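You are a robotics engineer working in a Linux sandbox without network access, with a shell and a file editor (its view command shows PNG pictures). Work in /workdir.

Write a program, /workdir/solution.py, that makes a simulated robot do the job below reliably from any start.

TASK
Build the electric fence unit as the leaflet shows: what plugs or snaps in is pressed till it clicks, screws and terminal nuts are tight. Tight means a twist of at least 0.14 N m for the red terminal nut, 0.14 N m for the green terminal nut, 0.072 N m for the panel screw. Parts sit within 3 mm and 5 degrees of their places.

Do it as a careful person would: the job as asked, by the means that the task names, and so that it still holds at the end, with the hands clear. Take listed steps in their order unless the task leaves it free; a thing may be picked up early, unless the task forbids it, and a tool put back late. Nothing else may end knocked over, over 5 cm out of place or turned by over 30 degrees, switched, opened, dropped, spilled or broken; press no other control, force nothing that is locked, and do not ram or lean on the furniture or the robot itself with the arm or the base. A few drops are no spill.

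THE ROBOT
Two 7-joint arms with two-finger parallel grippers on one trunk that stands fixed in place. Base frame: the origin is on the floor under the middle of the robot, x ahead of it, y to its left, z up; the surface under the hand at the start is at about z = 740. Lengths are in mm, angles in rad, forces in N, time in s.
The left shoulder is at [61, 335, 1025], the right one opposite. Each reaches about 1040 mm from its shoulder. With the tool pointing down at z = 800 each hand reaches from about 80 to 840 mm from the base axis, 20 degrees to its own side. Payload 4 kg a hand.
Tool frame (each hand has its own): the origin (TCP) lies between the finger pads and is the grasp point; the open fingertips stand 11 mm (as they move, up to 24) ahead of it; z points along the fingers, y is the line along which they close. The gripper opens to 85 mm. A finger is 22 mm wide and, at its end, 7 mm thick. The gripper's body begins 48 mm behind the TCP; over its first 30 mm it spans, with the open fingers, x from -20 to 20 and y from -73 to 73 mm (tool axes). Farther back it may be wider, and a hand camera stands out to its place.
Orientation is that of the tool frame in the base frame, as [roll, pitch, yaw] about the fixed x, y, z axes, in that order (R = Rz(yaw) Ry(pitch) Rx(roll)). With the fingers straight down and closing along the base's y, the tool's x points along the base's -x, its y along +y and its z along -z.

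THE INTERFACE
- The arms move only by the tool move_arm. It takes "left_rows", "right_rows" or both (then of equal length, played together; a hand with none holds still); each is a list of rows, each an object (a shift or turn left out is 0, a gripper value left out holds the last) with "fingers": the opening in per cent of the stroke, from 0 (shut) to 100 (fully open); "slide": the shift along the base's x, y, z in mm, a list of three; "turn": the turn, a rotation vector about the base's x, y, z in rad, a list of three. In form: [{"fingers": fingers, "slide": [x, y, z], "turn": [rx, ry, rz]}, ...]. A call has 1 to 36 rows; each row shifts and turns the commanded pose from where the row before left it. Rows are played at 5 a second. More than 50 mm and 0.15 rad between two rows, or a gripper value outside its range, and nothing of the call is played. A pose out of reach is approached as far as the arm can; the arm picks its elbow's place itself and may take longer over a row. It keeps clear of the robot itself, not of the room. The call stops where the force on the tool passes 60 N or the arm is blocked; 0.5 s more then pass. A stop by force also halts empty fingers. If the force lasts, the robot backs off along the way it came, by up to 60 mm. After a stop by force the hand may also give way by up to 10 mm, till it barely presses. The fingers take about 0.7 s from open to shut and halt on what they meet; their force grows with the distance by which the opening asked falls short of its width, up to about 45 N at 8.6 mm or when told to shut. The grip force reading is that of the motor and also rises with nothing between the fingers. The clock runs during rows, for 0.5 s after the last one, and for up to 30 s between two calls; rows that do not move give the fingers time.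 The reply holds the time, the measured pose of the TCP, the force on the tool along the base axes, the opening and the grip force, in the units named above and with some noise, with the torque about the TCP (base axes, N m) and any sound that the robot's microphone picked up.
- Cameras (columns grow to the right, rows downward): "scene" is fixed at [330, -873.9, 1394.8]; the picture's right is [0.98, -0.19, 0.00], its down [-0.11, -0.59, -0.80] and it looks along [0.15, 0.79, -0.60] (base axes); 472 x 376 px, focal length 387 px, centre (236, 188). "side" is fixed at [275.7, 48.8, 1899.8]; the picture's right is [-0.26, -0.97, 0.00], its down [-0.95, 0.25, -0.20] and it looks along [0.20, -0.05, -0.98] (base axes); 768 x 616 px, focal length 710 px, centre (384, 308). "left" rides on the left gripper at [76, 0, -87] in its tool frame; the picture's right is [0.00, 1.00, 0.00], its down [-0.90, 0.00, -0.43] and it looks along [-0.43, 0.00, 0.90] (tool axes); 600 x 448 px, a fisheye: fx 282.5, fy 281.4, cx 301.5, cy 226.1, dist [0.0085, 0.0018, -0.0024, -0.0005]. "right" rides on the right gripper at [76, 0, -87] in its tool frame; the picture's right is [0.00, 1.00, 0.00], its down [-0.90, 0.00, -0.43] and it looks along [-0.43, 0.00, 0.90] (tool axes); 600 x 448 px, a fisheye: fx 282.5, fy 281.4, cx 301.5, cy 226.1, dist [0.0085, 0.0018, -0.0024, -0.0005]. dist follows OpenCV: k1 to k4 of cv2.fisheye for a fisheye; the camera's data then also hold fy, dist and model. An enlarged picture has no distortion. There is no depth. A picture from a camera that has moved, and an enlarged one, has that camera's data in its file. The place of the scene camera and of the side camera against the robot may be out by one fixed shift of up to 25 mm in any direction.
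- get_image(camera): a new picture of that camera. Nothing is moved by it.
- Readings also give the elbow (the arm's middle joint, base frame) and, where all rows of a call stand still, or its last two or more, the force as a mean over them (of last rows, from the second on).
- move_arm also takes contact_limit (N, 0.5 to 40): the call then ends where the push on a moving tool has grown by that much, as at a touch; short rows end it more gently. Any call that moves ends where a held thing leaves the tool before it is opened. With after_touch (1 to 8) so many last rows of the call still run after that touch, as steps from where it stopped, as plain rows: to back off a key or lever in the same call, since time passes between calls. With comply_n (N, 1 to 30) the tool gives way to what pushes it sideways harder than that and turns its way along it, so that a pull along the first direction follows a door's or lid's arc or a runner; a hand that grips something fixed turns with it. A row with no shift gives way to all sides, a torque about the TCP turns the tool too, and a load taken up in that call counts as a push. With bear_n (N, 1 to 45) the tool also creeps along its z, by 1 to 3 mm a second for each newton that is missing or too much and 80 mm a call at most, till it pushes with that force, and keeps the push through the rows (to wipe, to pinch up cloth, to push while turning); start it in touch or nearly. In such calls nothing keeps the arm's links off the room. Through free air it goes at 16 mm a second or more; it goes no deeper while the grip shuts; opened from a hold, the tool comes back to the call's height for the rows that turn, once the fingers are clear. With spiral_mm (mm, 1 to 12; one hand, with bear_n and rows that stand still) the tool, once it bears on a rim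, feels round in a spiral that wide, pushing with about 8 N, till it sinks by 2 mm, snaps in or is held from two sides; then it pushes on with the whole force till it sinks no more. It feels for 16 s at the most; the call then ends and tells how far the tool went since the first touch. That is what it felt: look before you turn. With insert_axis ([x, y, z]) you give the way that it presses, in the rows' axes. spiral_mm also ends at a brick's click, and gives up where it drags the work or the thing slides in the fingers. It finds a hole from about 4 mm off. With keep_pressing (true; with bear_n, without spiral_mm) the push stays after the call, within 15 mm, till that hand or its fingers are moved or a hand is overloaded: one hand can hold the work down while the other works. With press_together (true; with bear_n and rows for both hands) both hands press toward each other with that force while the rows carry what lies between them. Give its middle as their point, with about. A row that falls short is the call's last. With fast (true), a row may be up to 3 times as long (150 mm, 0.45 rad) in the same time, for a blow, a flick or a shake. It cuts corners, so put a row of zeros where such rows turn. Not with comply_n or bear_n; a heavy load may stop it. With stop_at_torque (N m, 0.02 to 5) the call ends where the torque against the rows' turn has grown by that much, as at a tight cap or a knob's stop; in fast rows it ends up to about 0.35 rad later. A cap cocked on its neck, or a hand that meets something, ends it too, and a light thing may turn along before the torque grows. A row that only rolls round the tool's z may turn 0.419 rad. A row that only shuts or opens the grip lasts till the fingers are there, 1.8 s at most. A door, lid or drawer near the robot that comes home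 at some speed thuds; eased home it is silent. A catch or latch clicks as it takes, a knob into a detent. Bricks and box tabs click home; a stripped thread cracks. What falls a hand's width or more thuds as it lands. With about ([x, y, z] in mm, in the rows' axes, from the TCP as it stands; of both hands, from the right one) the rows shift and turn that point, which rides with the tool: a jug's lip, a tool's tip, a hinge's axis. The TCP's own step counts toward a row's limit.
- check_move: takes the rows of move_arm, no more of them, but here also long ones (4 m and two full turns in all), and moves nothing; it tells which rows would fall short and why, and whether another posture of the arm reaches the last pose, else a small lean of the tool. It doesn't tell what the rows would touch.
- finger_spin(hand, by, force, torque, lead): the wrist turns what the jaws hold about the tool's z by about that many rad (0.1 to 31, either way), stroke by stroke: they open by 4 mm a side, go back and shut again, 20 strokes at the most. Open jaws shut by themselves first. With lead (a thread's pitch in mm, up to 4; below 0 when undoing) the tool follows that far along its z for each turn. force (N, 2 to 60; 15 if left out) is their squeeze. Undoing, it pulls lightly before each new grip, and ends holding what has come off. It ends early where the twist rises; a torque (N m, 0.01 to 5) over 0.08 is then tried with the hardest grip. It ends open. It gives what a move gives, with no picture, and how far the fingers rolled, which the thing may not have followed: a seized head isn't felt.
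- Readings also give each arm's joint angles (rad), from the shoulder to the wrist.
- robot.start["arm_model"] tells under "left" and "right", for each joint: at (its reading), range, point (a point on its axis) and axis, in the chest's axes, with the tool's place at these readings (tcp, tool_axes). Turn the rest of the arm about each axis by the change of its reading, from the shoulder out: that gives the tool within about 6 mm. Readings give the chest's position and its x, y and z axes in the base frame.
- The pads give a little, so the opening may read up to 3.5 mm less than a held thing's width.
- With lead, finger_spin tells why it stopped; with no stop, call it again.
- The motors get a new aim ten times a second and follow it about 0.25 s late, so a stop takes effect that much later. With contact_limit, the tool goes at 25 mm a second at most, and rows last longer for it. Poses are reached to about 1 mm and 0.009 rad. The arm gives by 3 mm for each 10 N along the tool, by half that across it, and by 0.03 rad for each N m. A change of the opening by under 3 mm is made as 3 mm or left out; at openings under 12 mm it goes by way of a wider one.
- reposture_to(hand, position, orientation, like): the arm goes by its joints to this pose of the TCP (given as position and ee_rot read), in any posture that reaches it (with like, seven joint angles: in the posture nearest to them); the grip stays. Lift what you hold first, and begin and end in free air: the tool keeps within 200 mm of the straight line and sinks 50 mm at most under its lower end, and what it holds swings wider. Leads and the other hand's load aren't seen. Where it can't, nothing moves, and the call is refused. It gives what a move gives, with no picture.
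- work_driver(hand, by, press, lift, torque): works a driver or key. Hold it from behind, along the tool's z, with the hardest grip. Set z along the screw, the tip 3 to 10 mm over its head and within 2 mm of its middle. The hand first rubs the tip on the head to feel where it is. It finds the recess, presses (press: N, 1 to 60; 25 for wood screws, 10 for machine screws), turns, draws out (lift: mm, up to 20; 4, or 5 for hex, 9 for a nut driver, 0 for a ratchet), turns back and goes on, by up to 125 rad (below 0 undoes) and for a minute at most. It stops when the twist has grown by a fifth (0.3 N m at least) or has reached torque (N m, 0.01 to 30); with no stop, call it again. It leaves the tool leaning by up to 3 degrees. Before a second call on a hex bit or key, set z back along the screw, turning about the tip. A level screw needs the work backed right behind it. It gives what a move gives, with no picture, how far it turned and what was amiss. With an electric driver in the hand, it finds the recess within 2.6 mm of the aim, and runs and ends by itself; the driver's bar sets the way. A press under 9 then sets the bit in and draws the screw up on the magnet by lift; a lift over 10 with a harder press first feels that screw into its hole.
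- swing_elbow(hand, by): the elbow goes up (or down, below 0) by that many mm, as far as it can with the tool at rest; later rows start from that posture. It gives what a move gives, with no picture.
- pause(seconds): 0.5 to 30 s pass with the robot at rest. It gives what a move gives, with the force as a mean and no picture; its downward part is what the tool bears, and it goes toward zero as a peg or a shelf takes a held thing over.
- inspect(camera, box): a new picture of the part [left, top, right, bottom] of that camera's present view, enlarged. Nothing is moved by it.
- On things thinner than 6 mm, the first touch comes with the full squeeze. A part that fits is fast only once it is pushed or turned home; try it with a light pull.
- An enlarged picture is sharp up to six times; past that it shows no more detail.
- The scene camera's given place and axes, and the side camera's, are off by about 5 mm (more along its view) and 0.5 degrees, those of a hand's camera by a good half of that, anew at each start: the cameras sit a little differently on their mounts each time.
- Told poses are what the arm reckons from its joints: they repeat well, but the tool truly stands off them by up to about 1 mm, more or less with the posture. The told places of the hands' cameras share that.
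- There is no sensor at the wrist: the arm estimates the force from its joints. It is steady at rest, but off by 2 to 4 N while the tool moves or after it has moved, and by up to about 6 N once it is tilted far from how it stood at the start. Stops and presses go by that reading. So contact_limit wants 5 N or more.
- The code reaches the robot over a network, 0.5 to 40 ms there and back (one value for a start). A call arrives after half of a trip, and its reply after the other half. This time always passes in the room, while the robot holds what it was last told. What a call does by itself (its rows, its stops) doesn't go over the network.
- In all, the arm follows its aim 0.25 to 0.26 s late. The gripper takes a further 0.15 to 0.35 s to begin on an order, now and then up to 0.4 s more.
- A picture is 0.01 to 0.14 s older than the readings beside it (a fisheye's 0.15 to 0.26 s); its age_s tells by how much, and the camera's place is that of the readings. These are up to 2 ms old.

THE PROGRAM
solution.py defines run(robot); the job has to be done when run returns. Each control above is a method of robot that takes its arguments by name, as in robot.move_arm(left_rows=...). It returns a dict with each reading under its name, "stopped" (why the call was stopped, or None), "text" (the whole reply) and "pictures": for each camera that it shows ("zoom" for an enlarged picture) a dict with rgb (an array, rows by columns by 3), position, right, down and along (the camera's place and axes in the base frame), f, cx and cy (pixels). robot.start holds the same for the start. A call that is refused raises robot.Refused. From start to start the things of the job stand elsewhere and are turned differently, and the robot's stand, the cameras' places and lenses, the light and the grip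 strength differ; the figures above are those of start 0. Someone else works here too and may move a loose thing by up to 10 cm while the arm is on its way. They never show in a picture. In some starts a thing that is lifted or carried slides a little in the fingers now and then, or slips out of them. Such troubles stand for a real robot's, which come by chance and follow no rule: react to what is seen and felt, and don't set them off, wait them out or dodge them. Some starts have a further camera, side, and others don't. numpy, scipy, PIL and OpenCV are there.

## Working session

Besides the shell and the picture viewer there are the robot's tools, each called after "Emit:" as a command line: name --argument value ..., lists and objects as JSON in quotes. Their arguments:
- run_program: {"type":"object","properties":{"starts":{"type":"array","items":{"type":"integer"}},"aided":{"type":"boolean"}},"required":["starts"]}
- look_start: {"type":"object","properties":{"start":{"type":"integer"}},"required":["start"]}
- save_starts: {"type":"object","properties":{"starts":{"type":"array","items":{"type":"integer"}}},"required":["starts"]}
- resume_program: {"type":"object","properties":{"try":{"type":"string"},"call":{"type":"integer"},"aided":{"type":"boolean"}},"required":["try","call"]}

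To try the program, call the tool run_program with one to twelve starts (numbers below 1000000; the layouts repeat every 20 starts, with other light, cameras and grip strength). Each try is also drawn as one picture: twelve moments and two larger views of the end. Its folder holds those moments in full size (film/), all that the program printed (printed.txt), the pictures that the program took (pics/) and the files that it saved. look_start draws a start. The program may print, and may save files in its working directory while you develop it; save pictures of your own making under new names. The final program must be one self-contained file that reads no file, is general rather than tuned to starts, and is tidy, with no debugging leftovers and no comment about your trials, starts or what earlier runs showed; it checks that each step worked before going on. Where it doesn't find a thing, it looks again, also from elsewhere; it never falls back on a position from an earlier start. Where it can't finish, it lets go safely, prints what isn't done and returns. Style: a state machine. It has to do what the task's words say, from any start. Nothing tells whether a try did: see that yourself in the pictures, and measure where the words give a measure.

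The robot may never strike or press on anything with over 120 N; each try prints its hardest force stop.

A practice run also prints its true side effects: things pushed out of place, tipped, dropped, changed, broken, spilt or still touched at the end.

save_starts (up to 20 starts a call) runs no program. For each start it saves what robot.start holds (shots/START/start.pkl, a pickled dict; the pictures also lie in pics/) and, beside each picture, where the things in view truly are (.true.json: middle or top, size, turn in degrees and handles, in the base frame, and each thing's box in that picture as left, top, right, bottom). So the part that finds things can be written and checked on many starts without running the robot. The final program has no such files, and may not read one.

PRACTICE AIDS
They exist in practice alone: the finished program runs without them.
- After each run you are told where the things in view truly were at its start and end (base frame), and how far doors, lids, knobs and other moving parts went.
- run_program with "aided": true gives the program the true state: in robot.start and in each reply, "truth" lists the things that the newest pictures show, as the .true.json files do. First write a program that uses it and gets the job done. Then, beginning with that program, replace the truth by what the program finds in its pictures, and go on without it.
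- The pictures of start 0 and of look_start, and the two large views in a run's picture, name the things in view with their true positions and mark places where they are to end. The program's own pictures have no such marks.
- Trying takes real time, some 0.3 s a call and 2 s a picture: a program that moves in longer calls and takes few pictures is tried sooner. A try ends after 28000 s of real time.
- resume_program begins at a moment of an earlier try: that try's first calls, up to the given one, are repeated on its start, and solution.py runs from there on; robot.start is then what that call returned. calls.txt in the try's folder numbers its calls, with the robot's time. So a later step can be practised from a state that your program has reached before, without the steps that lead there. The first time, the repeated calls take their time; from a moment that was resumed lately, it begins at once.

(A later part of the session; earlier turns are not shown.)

```bash
cd /workdir && ls && ls src dev runs | head -100 && wc -l src/*
```

```text
dev
old
pics
runs
shots
solution.py
src
start0
dev:
build.py
dbg.py
dv.py
ed.py
fh2.py
fh3.py
fit_housing.py
found20.pk
found21.pk
found22.pk
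found23.pk
found24.pk
found25.pk
found26.pk
found27.pk
found28.pk
found29.pk
found30.pk
found33.pk
found34.pk
found35.pk
found36.pk
found39.pk
fp.py
fp2.py
fparts.py
kinds.py
lib0.py
mont.py
mounts.pk
ortho.py
pfit.py
pfit2.py
sumlog.py
survey_only.py
sv.py
t1.py
t2.py
t3.py
t4.py
t5.py
tcol.py
tfind.py
tplan.py
tri.py
tstock.py
v1.py
x1.py
x2.py
x3.py
x4.py
x5.py
x6.py
x7.py
x8.py
x9.py
xl.py
y1.py
y2.py

runs:
002_start1
003_start0
004_start0
005_start0
006_start0
007_start0
007_start1
008_start0
009_start0
010_start0
011_start0
012_start0
013_start0
014_start0
015_start0
016_start0
017_start0
018_start0
019_start0
020_start20
020_start26
021_start21
021_start22
021_start23
021_start24
021_start25
021_start27
021_start28
021_start29
021_start30
022_start20
023_start0
024_start20
024_start23
024_start30
025_start31
025_start32
025_start33
    11 src/s00_head.py
   175 src/s10_geometry.py
   137 src/s20_models.py
   106 src/s25_kit.py
   270 src/s30_view.py
   234 src/s40_arm.py
   215 src/s50_find.py
   191 src/s60_bench.py
   191 src/s70_plan.py
   519 src/s80_job.py
  2049 total
```

```bash
cd /workdir && cat src/s00_head.py src/s10_geometry.py src/s20_models.py src/s25_kit.py
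```

```text
import copy
import functools
import itertools
import math

import cv2
import numpy as np
from scipy import ndimage
from scipy.optimize import least_squares
from scipy.spatial import ConvexHull
from scipy.spatial.transform import Rotation
# ----------------------------------------------------------------------------
# Geometry
# ----------------------------------------------------------------------------

UP = np.array([0.0, 0.0, 1.0])
DEG = math.pi / 180
LEVEL = np.eye(3)


def pose(position=(0, 0, 0), turn=(0, 0, 0)):
    """4x4 pose from a position and a rotation vector."""
    T = np.eye(4)
    T[:3, :3] = cv2.Rodrigues(np.array(turn, float))[0]
    T[:3, 3] = position
    return T


def flat_pose(x, y, z, yaw=0.0):
    return pose((x, y, z), (0, 0, yaw))


def inverse(T):
    out = np.eye(4)
    out[:3, :3] = T[:3, :3].T
    out[:3, 3] = -T[:3, :3].T @ T[:3, 3]
    return out


def carry(T, points):
    return np.asarray(points, float) @ T[:3, :3].T + T[:3, 3]


def shifted(T, by):
    out = T.copy()
    out[:3, 3] += by
    return out


def turned_about(T, point, turn):
    return pose(point, turn) @ shifted(T, -np.asarray(point, float))


def turn_between(A, B):
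    """Rotation vector, in the outer frame, that takes pose A's axes to pose B's."""
    return Rotation.from_matrix(B[:3, :3] @ A[:3, :3].T).as_rotvec()


def slid_to(T, other, point):
    """T, slid over the level and turned about the upright till a point of its frame lies under that of another pose."""
    here, there = carry(T, point), carry(other, point)
    return shifted(turned_about(T, here, turn_between(T, other) * UP), (there - here) * (1, 1, 0))


def yaw_of(T):
    return math.atan2(T[1, 0] - T[0, 1], T[0, 0] + T[1, 1])


def lean_of(T):
    return math.acos(np.clip(T[2, 2], -1, 1))


def wrap(angle):
    return (angle + math.pi) % (2 * math.pi) - math.pi


def unit(v):
    v = np.asarray(v, float)
    return v / (np.linalg.norm(v, axis=-1, keepdims=True) + 1e-12)


def rectangle(sx, sy, z, at=(0, 0)):
    return np.array([(at[0] + a * sx / 2, at[1] + b * sy / 2, z)
                     for a, b in ((1, 1), (-1, 1), (-1, -1), (1, -1))], float)


def circle(diameter, z, at=(0, 0), sides=20):
    a = np.arange(sides) * 2 * math.pi / sides
    r = diameter / 2 / (1 - (math.pi / sides) ** 2 / 3)
    return np.stack([at[0] + r * np.cos(a), at[1] + r * np.sin(a), np.full(sides, float(z))], 1)


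class Solid:
    """A convex piece. `edges` is "all", "outline" (a smooth body) or "none" (it only hides)."""

    def __init__(self, points, colour, edges="all"):
        hull = ConvexHull(np.asarray(points, float))
        self.colour, self.volume = colour, hull.volume
        self.corners = hull.points[hull.vertices]
        _, first, face = np.unique(np.round(hull.equations, 4) + 0.0, axis=0,
                                   return_index=True, return_inverse=True)
        face = face.ravel()
        self.planes = hull.equations[first]
        self.edges = []
        for i, simplex in enumerate(hull.simplices if edges != "none" else []):
            for k, j in enumerate(hull.neighbors[i]):
                if j > i and face[i] != face[j]:
                    a, b = hull.points[np.delete(simplex, k)]
                    na, nb = self.planes[face[i], :3], self.planes[face[j], :3]
                    sharp = edges == "all" and na @ nb < math.cos(35 * DEG)
                    self.edges.append(np.concatenate([a, b, na, nb, [sharp]]))


def box(sx, sy, z0, z1, colour, at=(0, 0), edges="all"):
    return Solid(np.vstack([rectangle(sx, sy, z0, at), rectangle(sx, sy, z1, at)]), colour, edges)


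def rounded_box(sx, sy, z0, z1, radius, colour, at=(0, 0), edges="all"):
    core = np.vstack([rectangle(sx - 2 * radius, sy - 2 * radius, z, at) for z in (z0 + radius, z1 - radius)])
    ball = unit([v for v in itertools.product((-1, 0, 1), repeat=3) if any(v)]) * radius
    return Solid((core[:, None] + ball).reshape(-1, 3), colour, edges)


def turned(profile, colour, at=(0, 0), edges="all", sides=20):
    """A solid of revolution from (diameter, z) pairs."""
    return Solid(np.vstack([circle(d, z, at, sides) for d, z in profile]), colour, edges)


class Model:
    """Convex solids, and closed level lines on them: marks, and the brinks where a top drops off to their right."""

    def __init__(self, solids, marks=(), brinks=()):
        self.solids = list(solids)
        self.planes = np.vstack([s.planes for s in self.solids])
        self.first_plane = np.cumsum([0] + [len(s.planes) for s in self.solids[:-1]])
        self.corners = np.vstack([s.corners for s in self.solids])
        self.low, self.high = self.corners.min(0), self.corners.max(0)
        self.middle = (self.low + self.high) / 2
        edges = [e for s in self.solids for e in s.edges]
        for line, drops in [(line, False) for line in marks] + [(line, True) for line in brinks]:
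            edges += [np.concatenate([a, b, UP, unit(np.cross(b - a, UP)) if drops else UP, [1]])
                      for a, b in zip(line, np.roll(line, -1, 0))]
        self.edges = np.array(edges).reshape(-1, 13)

    def cast(self, eye, ways, margin=0.0):
        """Rays eye + t * way: t of the first hit (inf for none) and the solid that is hit."""
        if len(ways) > 4000:
            return [np.concatenate(part) for part in zip(*(self.cast(eye, half, margin) for half in np.array_split(ways, 2)))]
        slope = ways @ self.planes[:, :3].T
        slope[np.abs(slope) < 1e-9] = 1e-9
        t = -(self.planes[:, :3] @ eye + self.planes[:, 3] - margin) / slope
        enter = np.maximum.reduceat(np.where(slope < 0, t, -np.inf), self.first_plane, 1)
        leave = np.minimum.reduceat(np.where(slope > 0, t, np.inf), self.first_plane, 1)
        enter[(enter > leave) | (leave < 0)] = np.inf
        return enter.min(1), enter.argmin(1)

    def hides(self, eye, points, margin=-0.05):
        return self.cast(eye, points - eye, margin)[0] < 1

    def gap(self, points):
        """A lower bound of each point's distance from the model; below 0 inside."""
        height = points @ self.planes[:, :3].T + self.planes[:, 3]
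        return np.maximum.reduceat(height, self.first_plane, 1).min(1)

    def edge_points(self, spacing):
        """The corners, and points along all the edges."""
        lines = [np.linspace(a, b, math.ceil(np.linalg.norm(b - a) / spacing) + 1)
                 for a, b in zip(self.edges[:, :3], self.edges[:, 3:6])]
        return np.unique(np.round(np.vstack([self.corners, *lines]), 1), axis=0)

    def seen_edges(self, eye, spacing):
        """Points on the edges that show from `eye`, the edges' directions, and how sure each is to show:
        less so a crease between two faces in view, which may be lit alike."""
        a, b = self.edges[:, :3], self.edges[:, 3:6]
        to_eye = unit(eye - (a + b) / 2)
        fa, fb = (self.edges[:, 6:9] * to_eye).sum(1), (self.edges[:, 9:12] * to_eye).sum(1)
        shown = np.where(self.edges[:, 12] > 0, np.maximum(fa, fb) > 0.02, (fa > 0) != (fb > 0))
        crease = (np.minimum(fa, fb) > 0) & (fa != fb)
        a, b, trust = a[shown], b[shown], np.where(crease[shown], 0.45, 1)
        length = np.linalg.norm(b - a, axis=1)
        count = np.diff(np.floor(np.concatenate([[0], np.cumsum(length)]) / spacing + 0.5)).astype(int)
        which = np.repeat(np.arange(len(a)), count)
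        part = (np.arange(len(which)) - np.repeat(np.cumsum(count) - count, count) + 0.5) / count[which]
        points = a[which] + part[:, None] * (b - a)[which]
        free = ~self.hides(eye, points)
        return points[free], unit((b - a)[which])[free], trust[which][free]
# ----------------------------------------------------------------------------
# The kit. A part's frame has its origin in the middle of its foot and the axes
# that it has when fitted: x to the back of the unit, y to its left, z up.
# ----------------------------------------------------------------------------

TABLE = 740.0
RIM = 83.0
FLOOR = 10.0
BOARD_SEAT = 28.0
SOCKET_TOP = 10.6
PANEL_TOP = 18.0
RACK_SLOT = 9.0
POSTS = ((0, 108), (0, -108))
ROCKER_HOLES = tuple((-52, y) for y in (92, 62, 32, 2))
STUDS = {"red": (50, -30), "green": (50, -85)}


def housing_model(with_inside=False):
    solids = [box(3, 240, 0, RIM, "white", (x, 0), "none") for x in (83.5, -83.5)]
    solids += [box(170, 3, 0, RIM, "white", (0, y), "none") for y in (118.5, -118.5)]
    solids += [turned([(14, 0), (14, RIM)], "white", at, "none", 12) for at in POSTS]
    solids += [box(170, 240, 0, FLOOR, "white", edges="none"), box(198, 268, 0, 8, "wood", edges="none")]
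    for a, b in itertools.product((1, -1), repeat=2):
        solids += [box(13, 46, 8, 22, "wood", (a * 92, b * 111), "none"), box(46, 13, 8, 22, "wood", (a * 76, b * 127), "none")]
    marks = [circle(d, RIM, at) for at in POSTS for d in (5, 14)]
    if with_inside:
        marks += [rectangle(sx, sy, 22, (40, y)) for sx, sy, y in ((52, 58, -72), (38, 62, -5), (46, 78, 68))]
        marks += [circle(d, 22.6, (-40, -68)) for d in (43.3, 49.5)]
    return Model(solids, marks, [rectangle(170, 240, RIM), rectangle(164, 234, RIM)[::-1]])


def block_model(sx, sy, height, radius, colour, terminal, label, extra=()):
    terminals = [box(8, 6, height - 1, height + 1.6, "gold", (0, y)) for y in (terminal, -terminal)]
    labels = [box(0.2, 0.8 * sy, label, label + 11, "any", (x, 0)) for x in (sx / 2, -sx / 2)]
    return Model([rounded_box(sx, sy, 0, height, radius, colour, edges="outline"), *terminals, *labels, *extra])


def siren_model():
    return Model([turned([(39.6, 0), (41.8, 1.2), (41.8, 32.9), (35.6, 36)], "black"),
                  turned([(27.7, 35), (27.7, 36.3)], "yellow"), turned([(8, 35), (8, 36.4)], "black")])


def board_model():
    solids = [box(56, 110, 0, 2, "green"), box(28, 16, 2, 31.5, "metal", (0, 2.9)),
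              box(12, 22, 2, SOCKET_TOP, "orange", (0, 33.9)), box(22, 11, 2, SOCKET_TOP, "red", (0, -22)),
              box(22, 11, 2, SOCKET_TOP, "yellow", (0, -43))]
    solids += [turned([(7.5, 2), (7.5, 13)], "any", at, "none", 8) for at in ((21, 33), (-22, 42), (-17, 17), (19, -31))]
    return Model(solids, [circle(2.8, 2, (x, y), 10) for x in (24, -24) for y in (51, -51)])


def plug(sx, sy, height, colour):
    """A plug's foot, with its chamfer."""
    return Solid(np.vstack([rectangle(sx - 2.4, sy - 2.4, 0), rectangle(sx, sy, 1.2), rectangle(sx, sy, height)]), colour)


def fuse_model(colour):
    return Model([rounded_box(19, 5, 7, 21, 0.8, colour), plug(14.2, 3.4, 7, "any")])


def relay_model():
    return Model([rounded_box(22, 22, 7, 29, 0.9, "orange"), plug(4.2, 14.2, 7, "any")])


def panel_model():
    z = PANEL_TOP
    solids = [box(178, 248, 0, z, "white"), rounded_box(16, 102, 42, 52, 1.5, "black", edges="outline")]
    solids += [box(15, 10, z, 43, "black", (0, y), "none") for y in (46, -46)]
    solids += [box(5, 236, z - 1, z + 0.1, "red", (-83, 0), "none")]
    solids += [turned([(29.7, z), (29.7, z + 2)], colour, at) for colour, at in STUDS.items()]
    solids += [turned([(6, z), (6, 38)], "any", at, "none", 8) for at in (*STUDS.values(), (-52, -46))]
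    marks = [rectangle(19.8, 13.8, z, at) for at in ROCKER_HOLES] + [circle(5.6, z, at, 12) for at in POSTS]
    return Model(solids, marks + [rectangle(22.4, 44.4, z, (52, 62)), circle(12.4, z, (-52, -94))])


def screw_model():
    return Model([turned([(3.6, 0), (4.8, 0.7), (4.8, 12)], "metal", sides=12),
                  turned([(9, 12), (9, 14.4), (7.2, 16)], "metal", sides=12)])


def rocker_model(colour):
    halves = [Solid([(x, y, z) for y in (7.2, -7.2) for x, z in ((0, 17), (0, 21.2), (end, 17), (end, 23.7))], colour)
              for end in (10.5, -10.5)]
    return Model([plug(19.2, 13.2, 13, "black"), rounded_box(24, 18, 13, 17.7, 0.7, "black"), *halves])


def knob_model():
    return Model([turned([(22.5, 0), (21.8, 16.2)], "grey"), turned([(13.8, 16), (13.8, 16.8)], "grey")])


def lamp_model():
    return Model([turned([(9.6, 0), (12, 1.2), (12, 11)], "black"),
                  turned([(15, 11), (18, 12.2), (18, 13.8), (15, 15)], "any"),
                  turned([(11, 15), (15, 17.5), (15, 22), (9, 25)], "amber")])


def display_model():
    return Model([plug(22, 44, 12, "black"), rounded_box(28, 50, 12, 20.3, 0.8, "black"), box(19.2, 42, 19, 20.8, "red")])


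def nut_model(colour):
    return Model([turned([(19.8, 0), (19.8, 4.5)], colour),
                  turned([(19.8, 4.5), (25.8, 7), (25.8, 19), (21.8, 21)], colour)])


def tip_length(opening):
    """How far the fingertips stand ahead of the TCP."""
    return math.sqrt(57.15 ** 2 - (opening / 2 - 5.1) ** 2) - 32.2


@functools.lru_cache(None)
def gripper_model(opening, with_body=True):
    """The hand in its tool frame."""
    tip, inner = tip_length(opening), opening / 2
    solids = []
    for side in (1, -1):
        def piece(half_width, outline):
            return Solid([(x, side * y, z) for x in (half_width, -half_width) for y, z in outline], "black")
        solids += [piece(11, [(inner, tip), (inner + 7.5, tip), (inner + 12.7, tip - 5), (inner + 13.3, tip - 41), (inner, tip - 41)]),
                   piece(13.5, [(inner + 3, tip - 38), (inner + 14, tip - 38.5), (inner + 29, tip - 46), (inner + 33.5, tip - 53), (inner + 3, tip - 56)]),
                   piece(19.5, [(inner + 2, tip - 48), (inner + 14, tip - 48), (20, -90), (6, -80)]),
                   piece(13.5, [(inner + 33.5, tip - 53), (inner + 18, tip - 48), (30, -95), (63 + 0.12 * opening, -64 - 0.28 * opening), (66, -100)])]
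    if with_body:
        solids += [box(40, 76, -70, -48, "black"), box(76, 84, -150, -62, "black"), box(26, 60, -123, -81, "black", (-44, 0)),
                   box(66, 50, -120, -80, "black", (68, 0)), box(130, 110, -330, -130, "white", (17, 0))]
    return Model(solids)


@functools.lru_cache(None)
def gripper_points(opening):
    """Points on the hand's edges, and which of them lie behind the fingers' ends."""
    points = gripper_model(opening).edge_points(4.0)
    return points, points[:, 2] < tip_length(opening) - 25


EMPTY_HOUSING = housing_model(with_inside=True)
RELAY_BODY, RELAY_BLADE = (Model([solid]) for solid in relay_model().solids)
RACK = Model([box(42, 216, 0, 16, "wood")])
class Grip:
    """A way to hold a part: the heading of the closing line, the width between the pads, the point
    that they must cover, and how far past that point the fingertips may reach, the best first."""

    def __init__(self, heading, width, height, depths, y=0.0):
        self.heading, self.width, self.depths = heading, width, depths
        self.point = (0.0, y, height)


def fallen_poses(model, headings):
    """The poses in which a model may lie on the table, tipped over towards these headings; the most upright first."""
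    centre = np.average([solid.corners.mean(0) for solid in model.solids], 0, [solid.volume for solid in model.solids])
    poses = {}
    for heading in headings:
        plane = np.array([(math.cos(heading), math.sin(heading), 0), UP])
        hull = ConvexHull(model.corners @ plane.T)
        for (a, b), (outward, upward, _) in zip(hull.points[hull.simplices], hull.equations):
            tilt, length = abs(math.atan2(outward, -upward)), np.linalg.norm(b - a)
            if tilt > 0.9 and length > 3.5 and -1.5 < (plane @ centre - a) @ (b - a) / length < length + 1.5:
                T = pose(turn=tilt * np.cross(UP, plane[0]))
                poses[round(tilt / 0.26), heading * (tilt < 3)] = shifted(T, (TABLE - carry(T, model.corners)[:, 2].min()) * UP)
    return sorted(poses.values(), key=lean_of)


class Kind:
    """A kind of part. `symmetry` is how often it is the same in a full turn; 0 for a round one. `waist` is the
    height at which to hold it once it has fallen over, and `stand` how high over the table it stands before that."""

    def __init__(self, name, model, symmetry, grips=(), waist=None, stand=0.0):
        self.name, self.model, self.symmetry, self.grips, self.waist = name, model, symmetry, grips, waist
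        self.colours = sorted({solid.colour for solid in model.solids} - {"any"})
        self.size = model.high - model.low
        self.turns = [flat_pose(0, 0, 0, yaw) for yaw in np.linspace(0, 2 * math.pi, symmetry or 24, endpoint=False)]
        self.headings = () if waist is None else (X, Y) if symmetry else (X,)
        self.rests = [flat_pose(0, 0, TABLE + stand), *fallen_poses(model, self.headings)]

    def yaws(self, T, step):
        """The turns about the upright, `step` apart, that make a difference to a part that rests like T."""
        symmetry = self.symmetry if abs(T[2, 2]) > 0.99 else 1
        return np.arange(0, 2 * math.pi / symmetry - 0.01, step) if symmetry else (0.0,)


X, Y = 0.0, math.pi / 2
HOUSING = Kind("housing", housing_model(), 1)
TRANSFORMER = Kind("transformer", block_model(44, 50, 52.7, 3, "red", 16.5, 29.8, [box(44.1, 17.6, 0, 53.9, "black")]), 2,
                   [Grip(X, 44, 45, (8, 5, 2)), Grip(Y, 50, 45, (8, 5, 2))], 27)
CAPACITOR = Kind("capacitor", block_model(30, 54, 48, 3.6, "blue", 17.8, 27), 2,
                 [Grip(X, 30, 41, (7, 4, 1.5)), Grip(Y, 54, 41, (7, 4, 1.5))], 24)
BATTERY = Kind("battery", block_model(38, 70, 54, 6, "green", 23, 31.2), 2,
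               [Grip(X, 38, 44, (7, 4, 1.5)), Grip(Y, 70, 44, (7, 4, 1.5))], 27)
BOARD = Kind("board", board_model(), 1, [Grip(X, 28, 24, (7, 4), 2.9)])
SIREN = Kind("siren", siren_model(), 0, [Grip(X, 41.8, 30, (5, 3, 1.5))], 18)
RELAY = Kind("relay", relay_model(), 2, [Grip(X, 22, 22, (7, 3)), Grip(Y, 22, 22, (7, 3))], 18)
RED_FUSE = Kind("red fuse", fuse_model("red"), 2, [Grip(X, 19, 16, (5, 2.5))], 16, RACK_SLOT)
YELLOW_FUSE = Kind("yellow fuse", fuse_model("yellow"), 2, [Grip(X, 19, 16, (5, 2.5))], 16, RACK_SLOT)
PANEL = Kind("panel", panel_model(), 1, [Grip(X, 16, 47, (12,))])
SCREW = Kind("screw", screw_model(), 0, [Grip(X, 9, 13.2, (2.7,))], 13.2)
ROCKER_GRIPS = [Grip(X, 24, 16.5, (2.5, 1.5, 0.5)), Grip(Y, 18, 16.5, (2.5, 1.5, 0.5))]
RED_ROCKER = Kind("red rocker", rocker_model("red"), 2, ROCKER_GRIPS, 15.4)
BLACK_ROCKER = Kind("black rocker", rocker_model("black"), 2, ROCKER_GRIPS, 15.4)
KNOB = Kind("knob", knob_model(), 0, [Grip(X, 22.2, 11, (6, 3))], 9)
LAMP = Kind("lamp", lamp_model(), 0, [Grip(X, 15, 20, (4, 2))], 13)
DISPLAY = Kind("display", display_model(), 2, [Grip(X, 28, 17, (4, 2.5, 1)), Grip(Y, 50, 17, (4, 2.5, 1))], 15)
RED_NUT = Kind("red nut", nut_model("red"), 0, [Grip(X, 25.8, 14, (6, 3))], 12)
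GREEN_NUT = Kind("green nut", nut_model("green"), 0, [Grip(X, 25.8, 14, (6, 3))], 12)


class Thread:
    """A thread's pitch, its length from the first touch to tight, and the twist to tighten it to."""

    def __init__(self, pitch, length, torque):
        self.pitch, self.length, self.torque = pitch, length, torque
        self.angle = 2 * math.pi * length / pitch


class Step:
    """A part and its seat on its parent, where it rests, snaps in or is screwed on. The heights count from the seat:
    where it may first touch (`entry`), where it is lined up (`hover`), where it may be let go. `steepest` is how
    many degrees the tool may lean there."""

    def __init__(self, kind, parent, seat, entry, hover, let_go=(0,), steepest=32, snaps=False, thread=None):
        self.kind, self.parent, self.seat = kind, parent, seat
        self.entry, self.hover, self.steepest, self.snaps, self.thread = entry, hover, steepest, snaps, thread
        self.let_go = (thread.length,) if thread else let_go


SOCKET = SOCKET_TOP - 7
STEPS = (
    Step(TRANSFORMER, HOUSING, flat_pose(40, -72, FLOOR), 13, 85, (0, 5)),
    Step(CAPACITOR, HOUSING, flat_pose(40, -5, FLOOR), 13, 85, (0, 5)),
    Step(BATTERY, HOUSING, flat_pose(40, 68, FLOOR), 13, 85, (0, 5)),
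    Step(BOARD, HOUSING, flat_pose(-40, 35, BOARD_SEAT), 6, 67),
    Step(SIREN, HOUSING, flat_pose(-40, -68, FLOOR), 13, 85, (0, 6)),
    Step(RELAY, BOARD, flat_pose(0, 33.9, SOCKET), 7, 35, steepest=15, snaps=True),
    Step(RED_FUSE, BOARD, flat_pose(0, -22, SOCKET), 7, 35, steepest=48, snaps=True),
    Step(YELLOW_FUSE, BOARD, flat_pose(0, -43, SOCKET), 7, 35, steepest=48, snaps=True),
    Step(PANEL, HOUSING, flat_pose(0, 0, RIM + 3 - PANEL_TOP), 15, 33),
    *(Step(SCREW, PANEL, flat_pose(*at, PANEL_TOP - 12), 12, 30, steepest=82, thread=Thread(0.8, 5.2, 0.105)) for at in POSTS),
    *(Step(BLACK_ROCKER if k else RED_ROCKER, PANEL, flat_pose(*at, PANEL_TOP - 13), 13, 30, steepest=15, snaps=True)
      for k, at in enumerate(ROCKER_HOLES)),
    Step(KNOB, PANEL, flat_pose(-52, -46, PANEL_TOP + 2.5), 18, 33, steepest=15, snaps=True),
    Step(LAMP, PANEL, flat_pose(-52, -94, PANEL_TOP - 11), 11, 28, steepest=15, snaps=True),
    Step(DISPLAY, PANEL, flat_pose(52, 62, PANEL_TOP - 12), 12, 30, steepest=15, snaps=True),
    *(Step(kind, PANEL, flat_pose(*STUDS[colour], PANEL_TOP + 5.3), 15, 31, thread=Thread(1.0, 5.7, 0.3))
      for kind, colour in ((RED_NUT, "red"), (GREEN_NUT, "green"))),
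)
```

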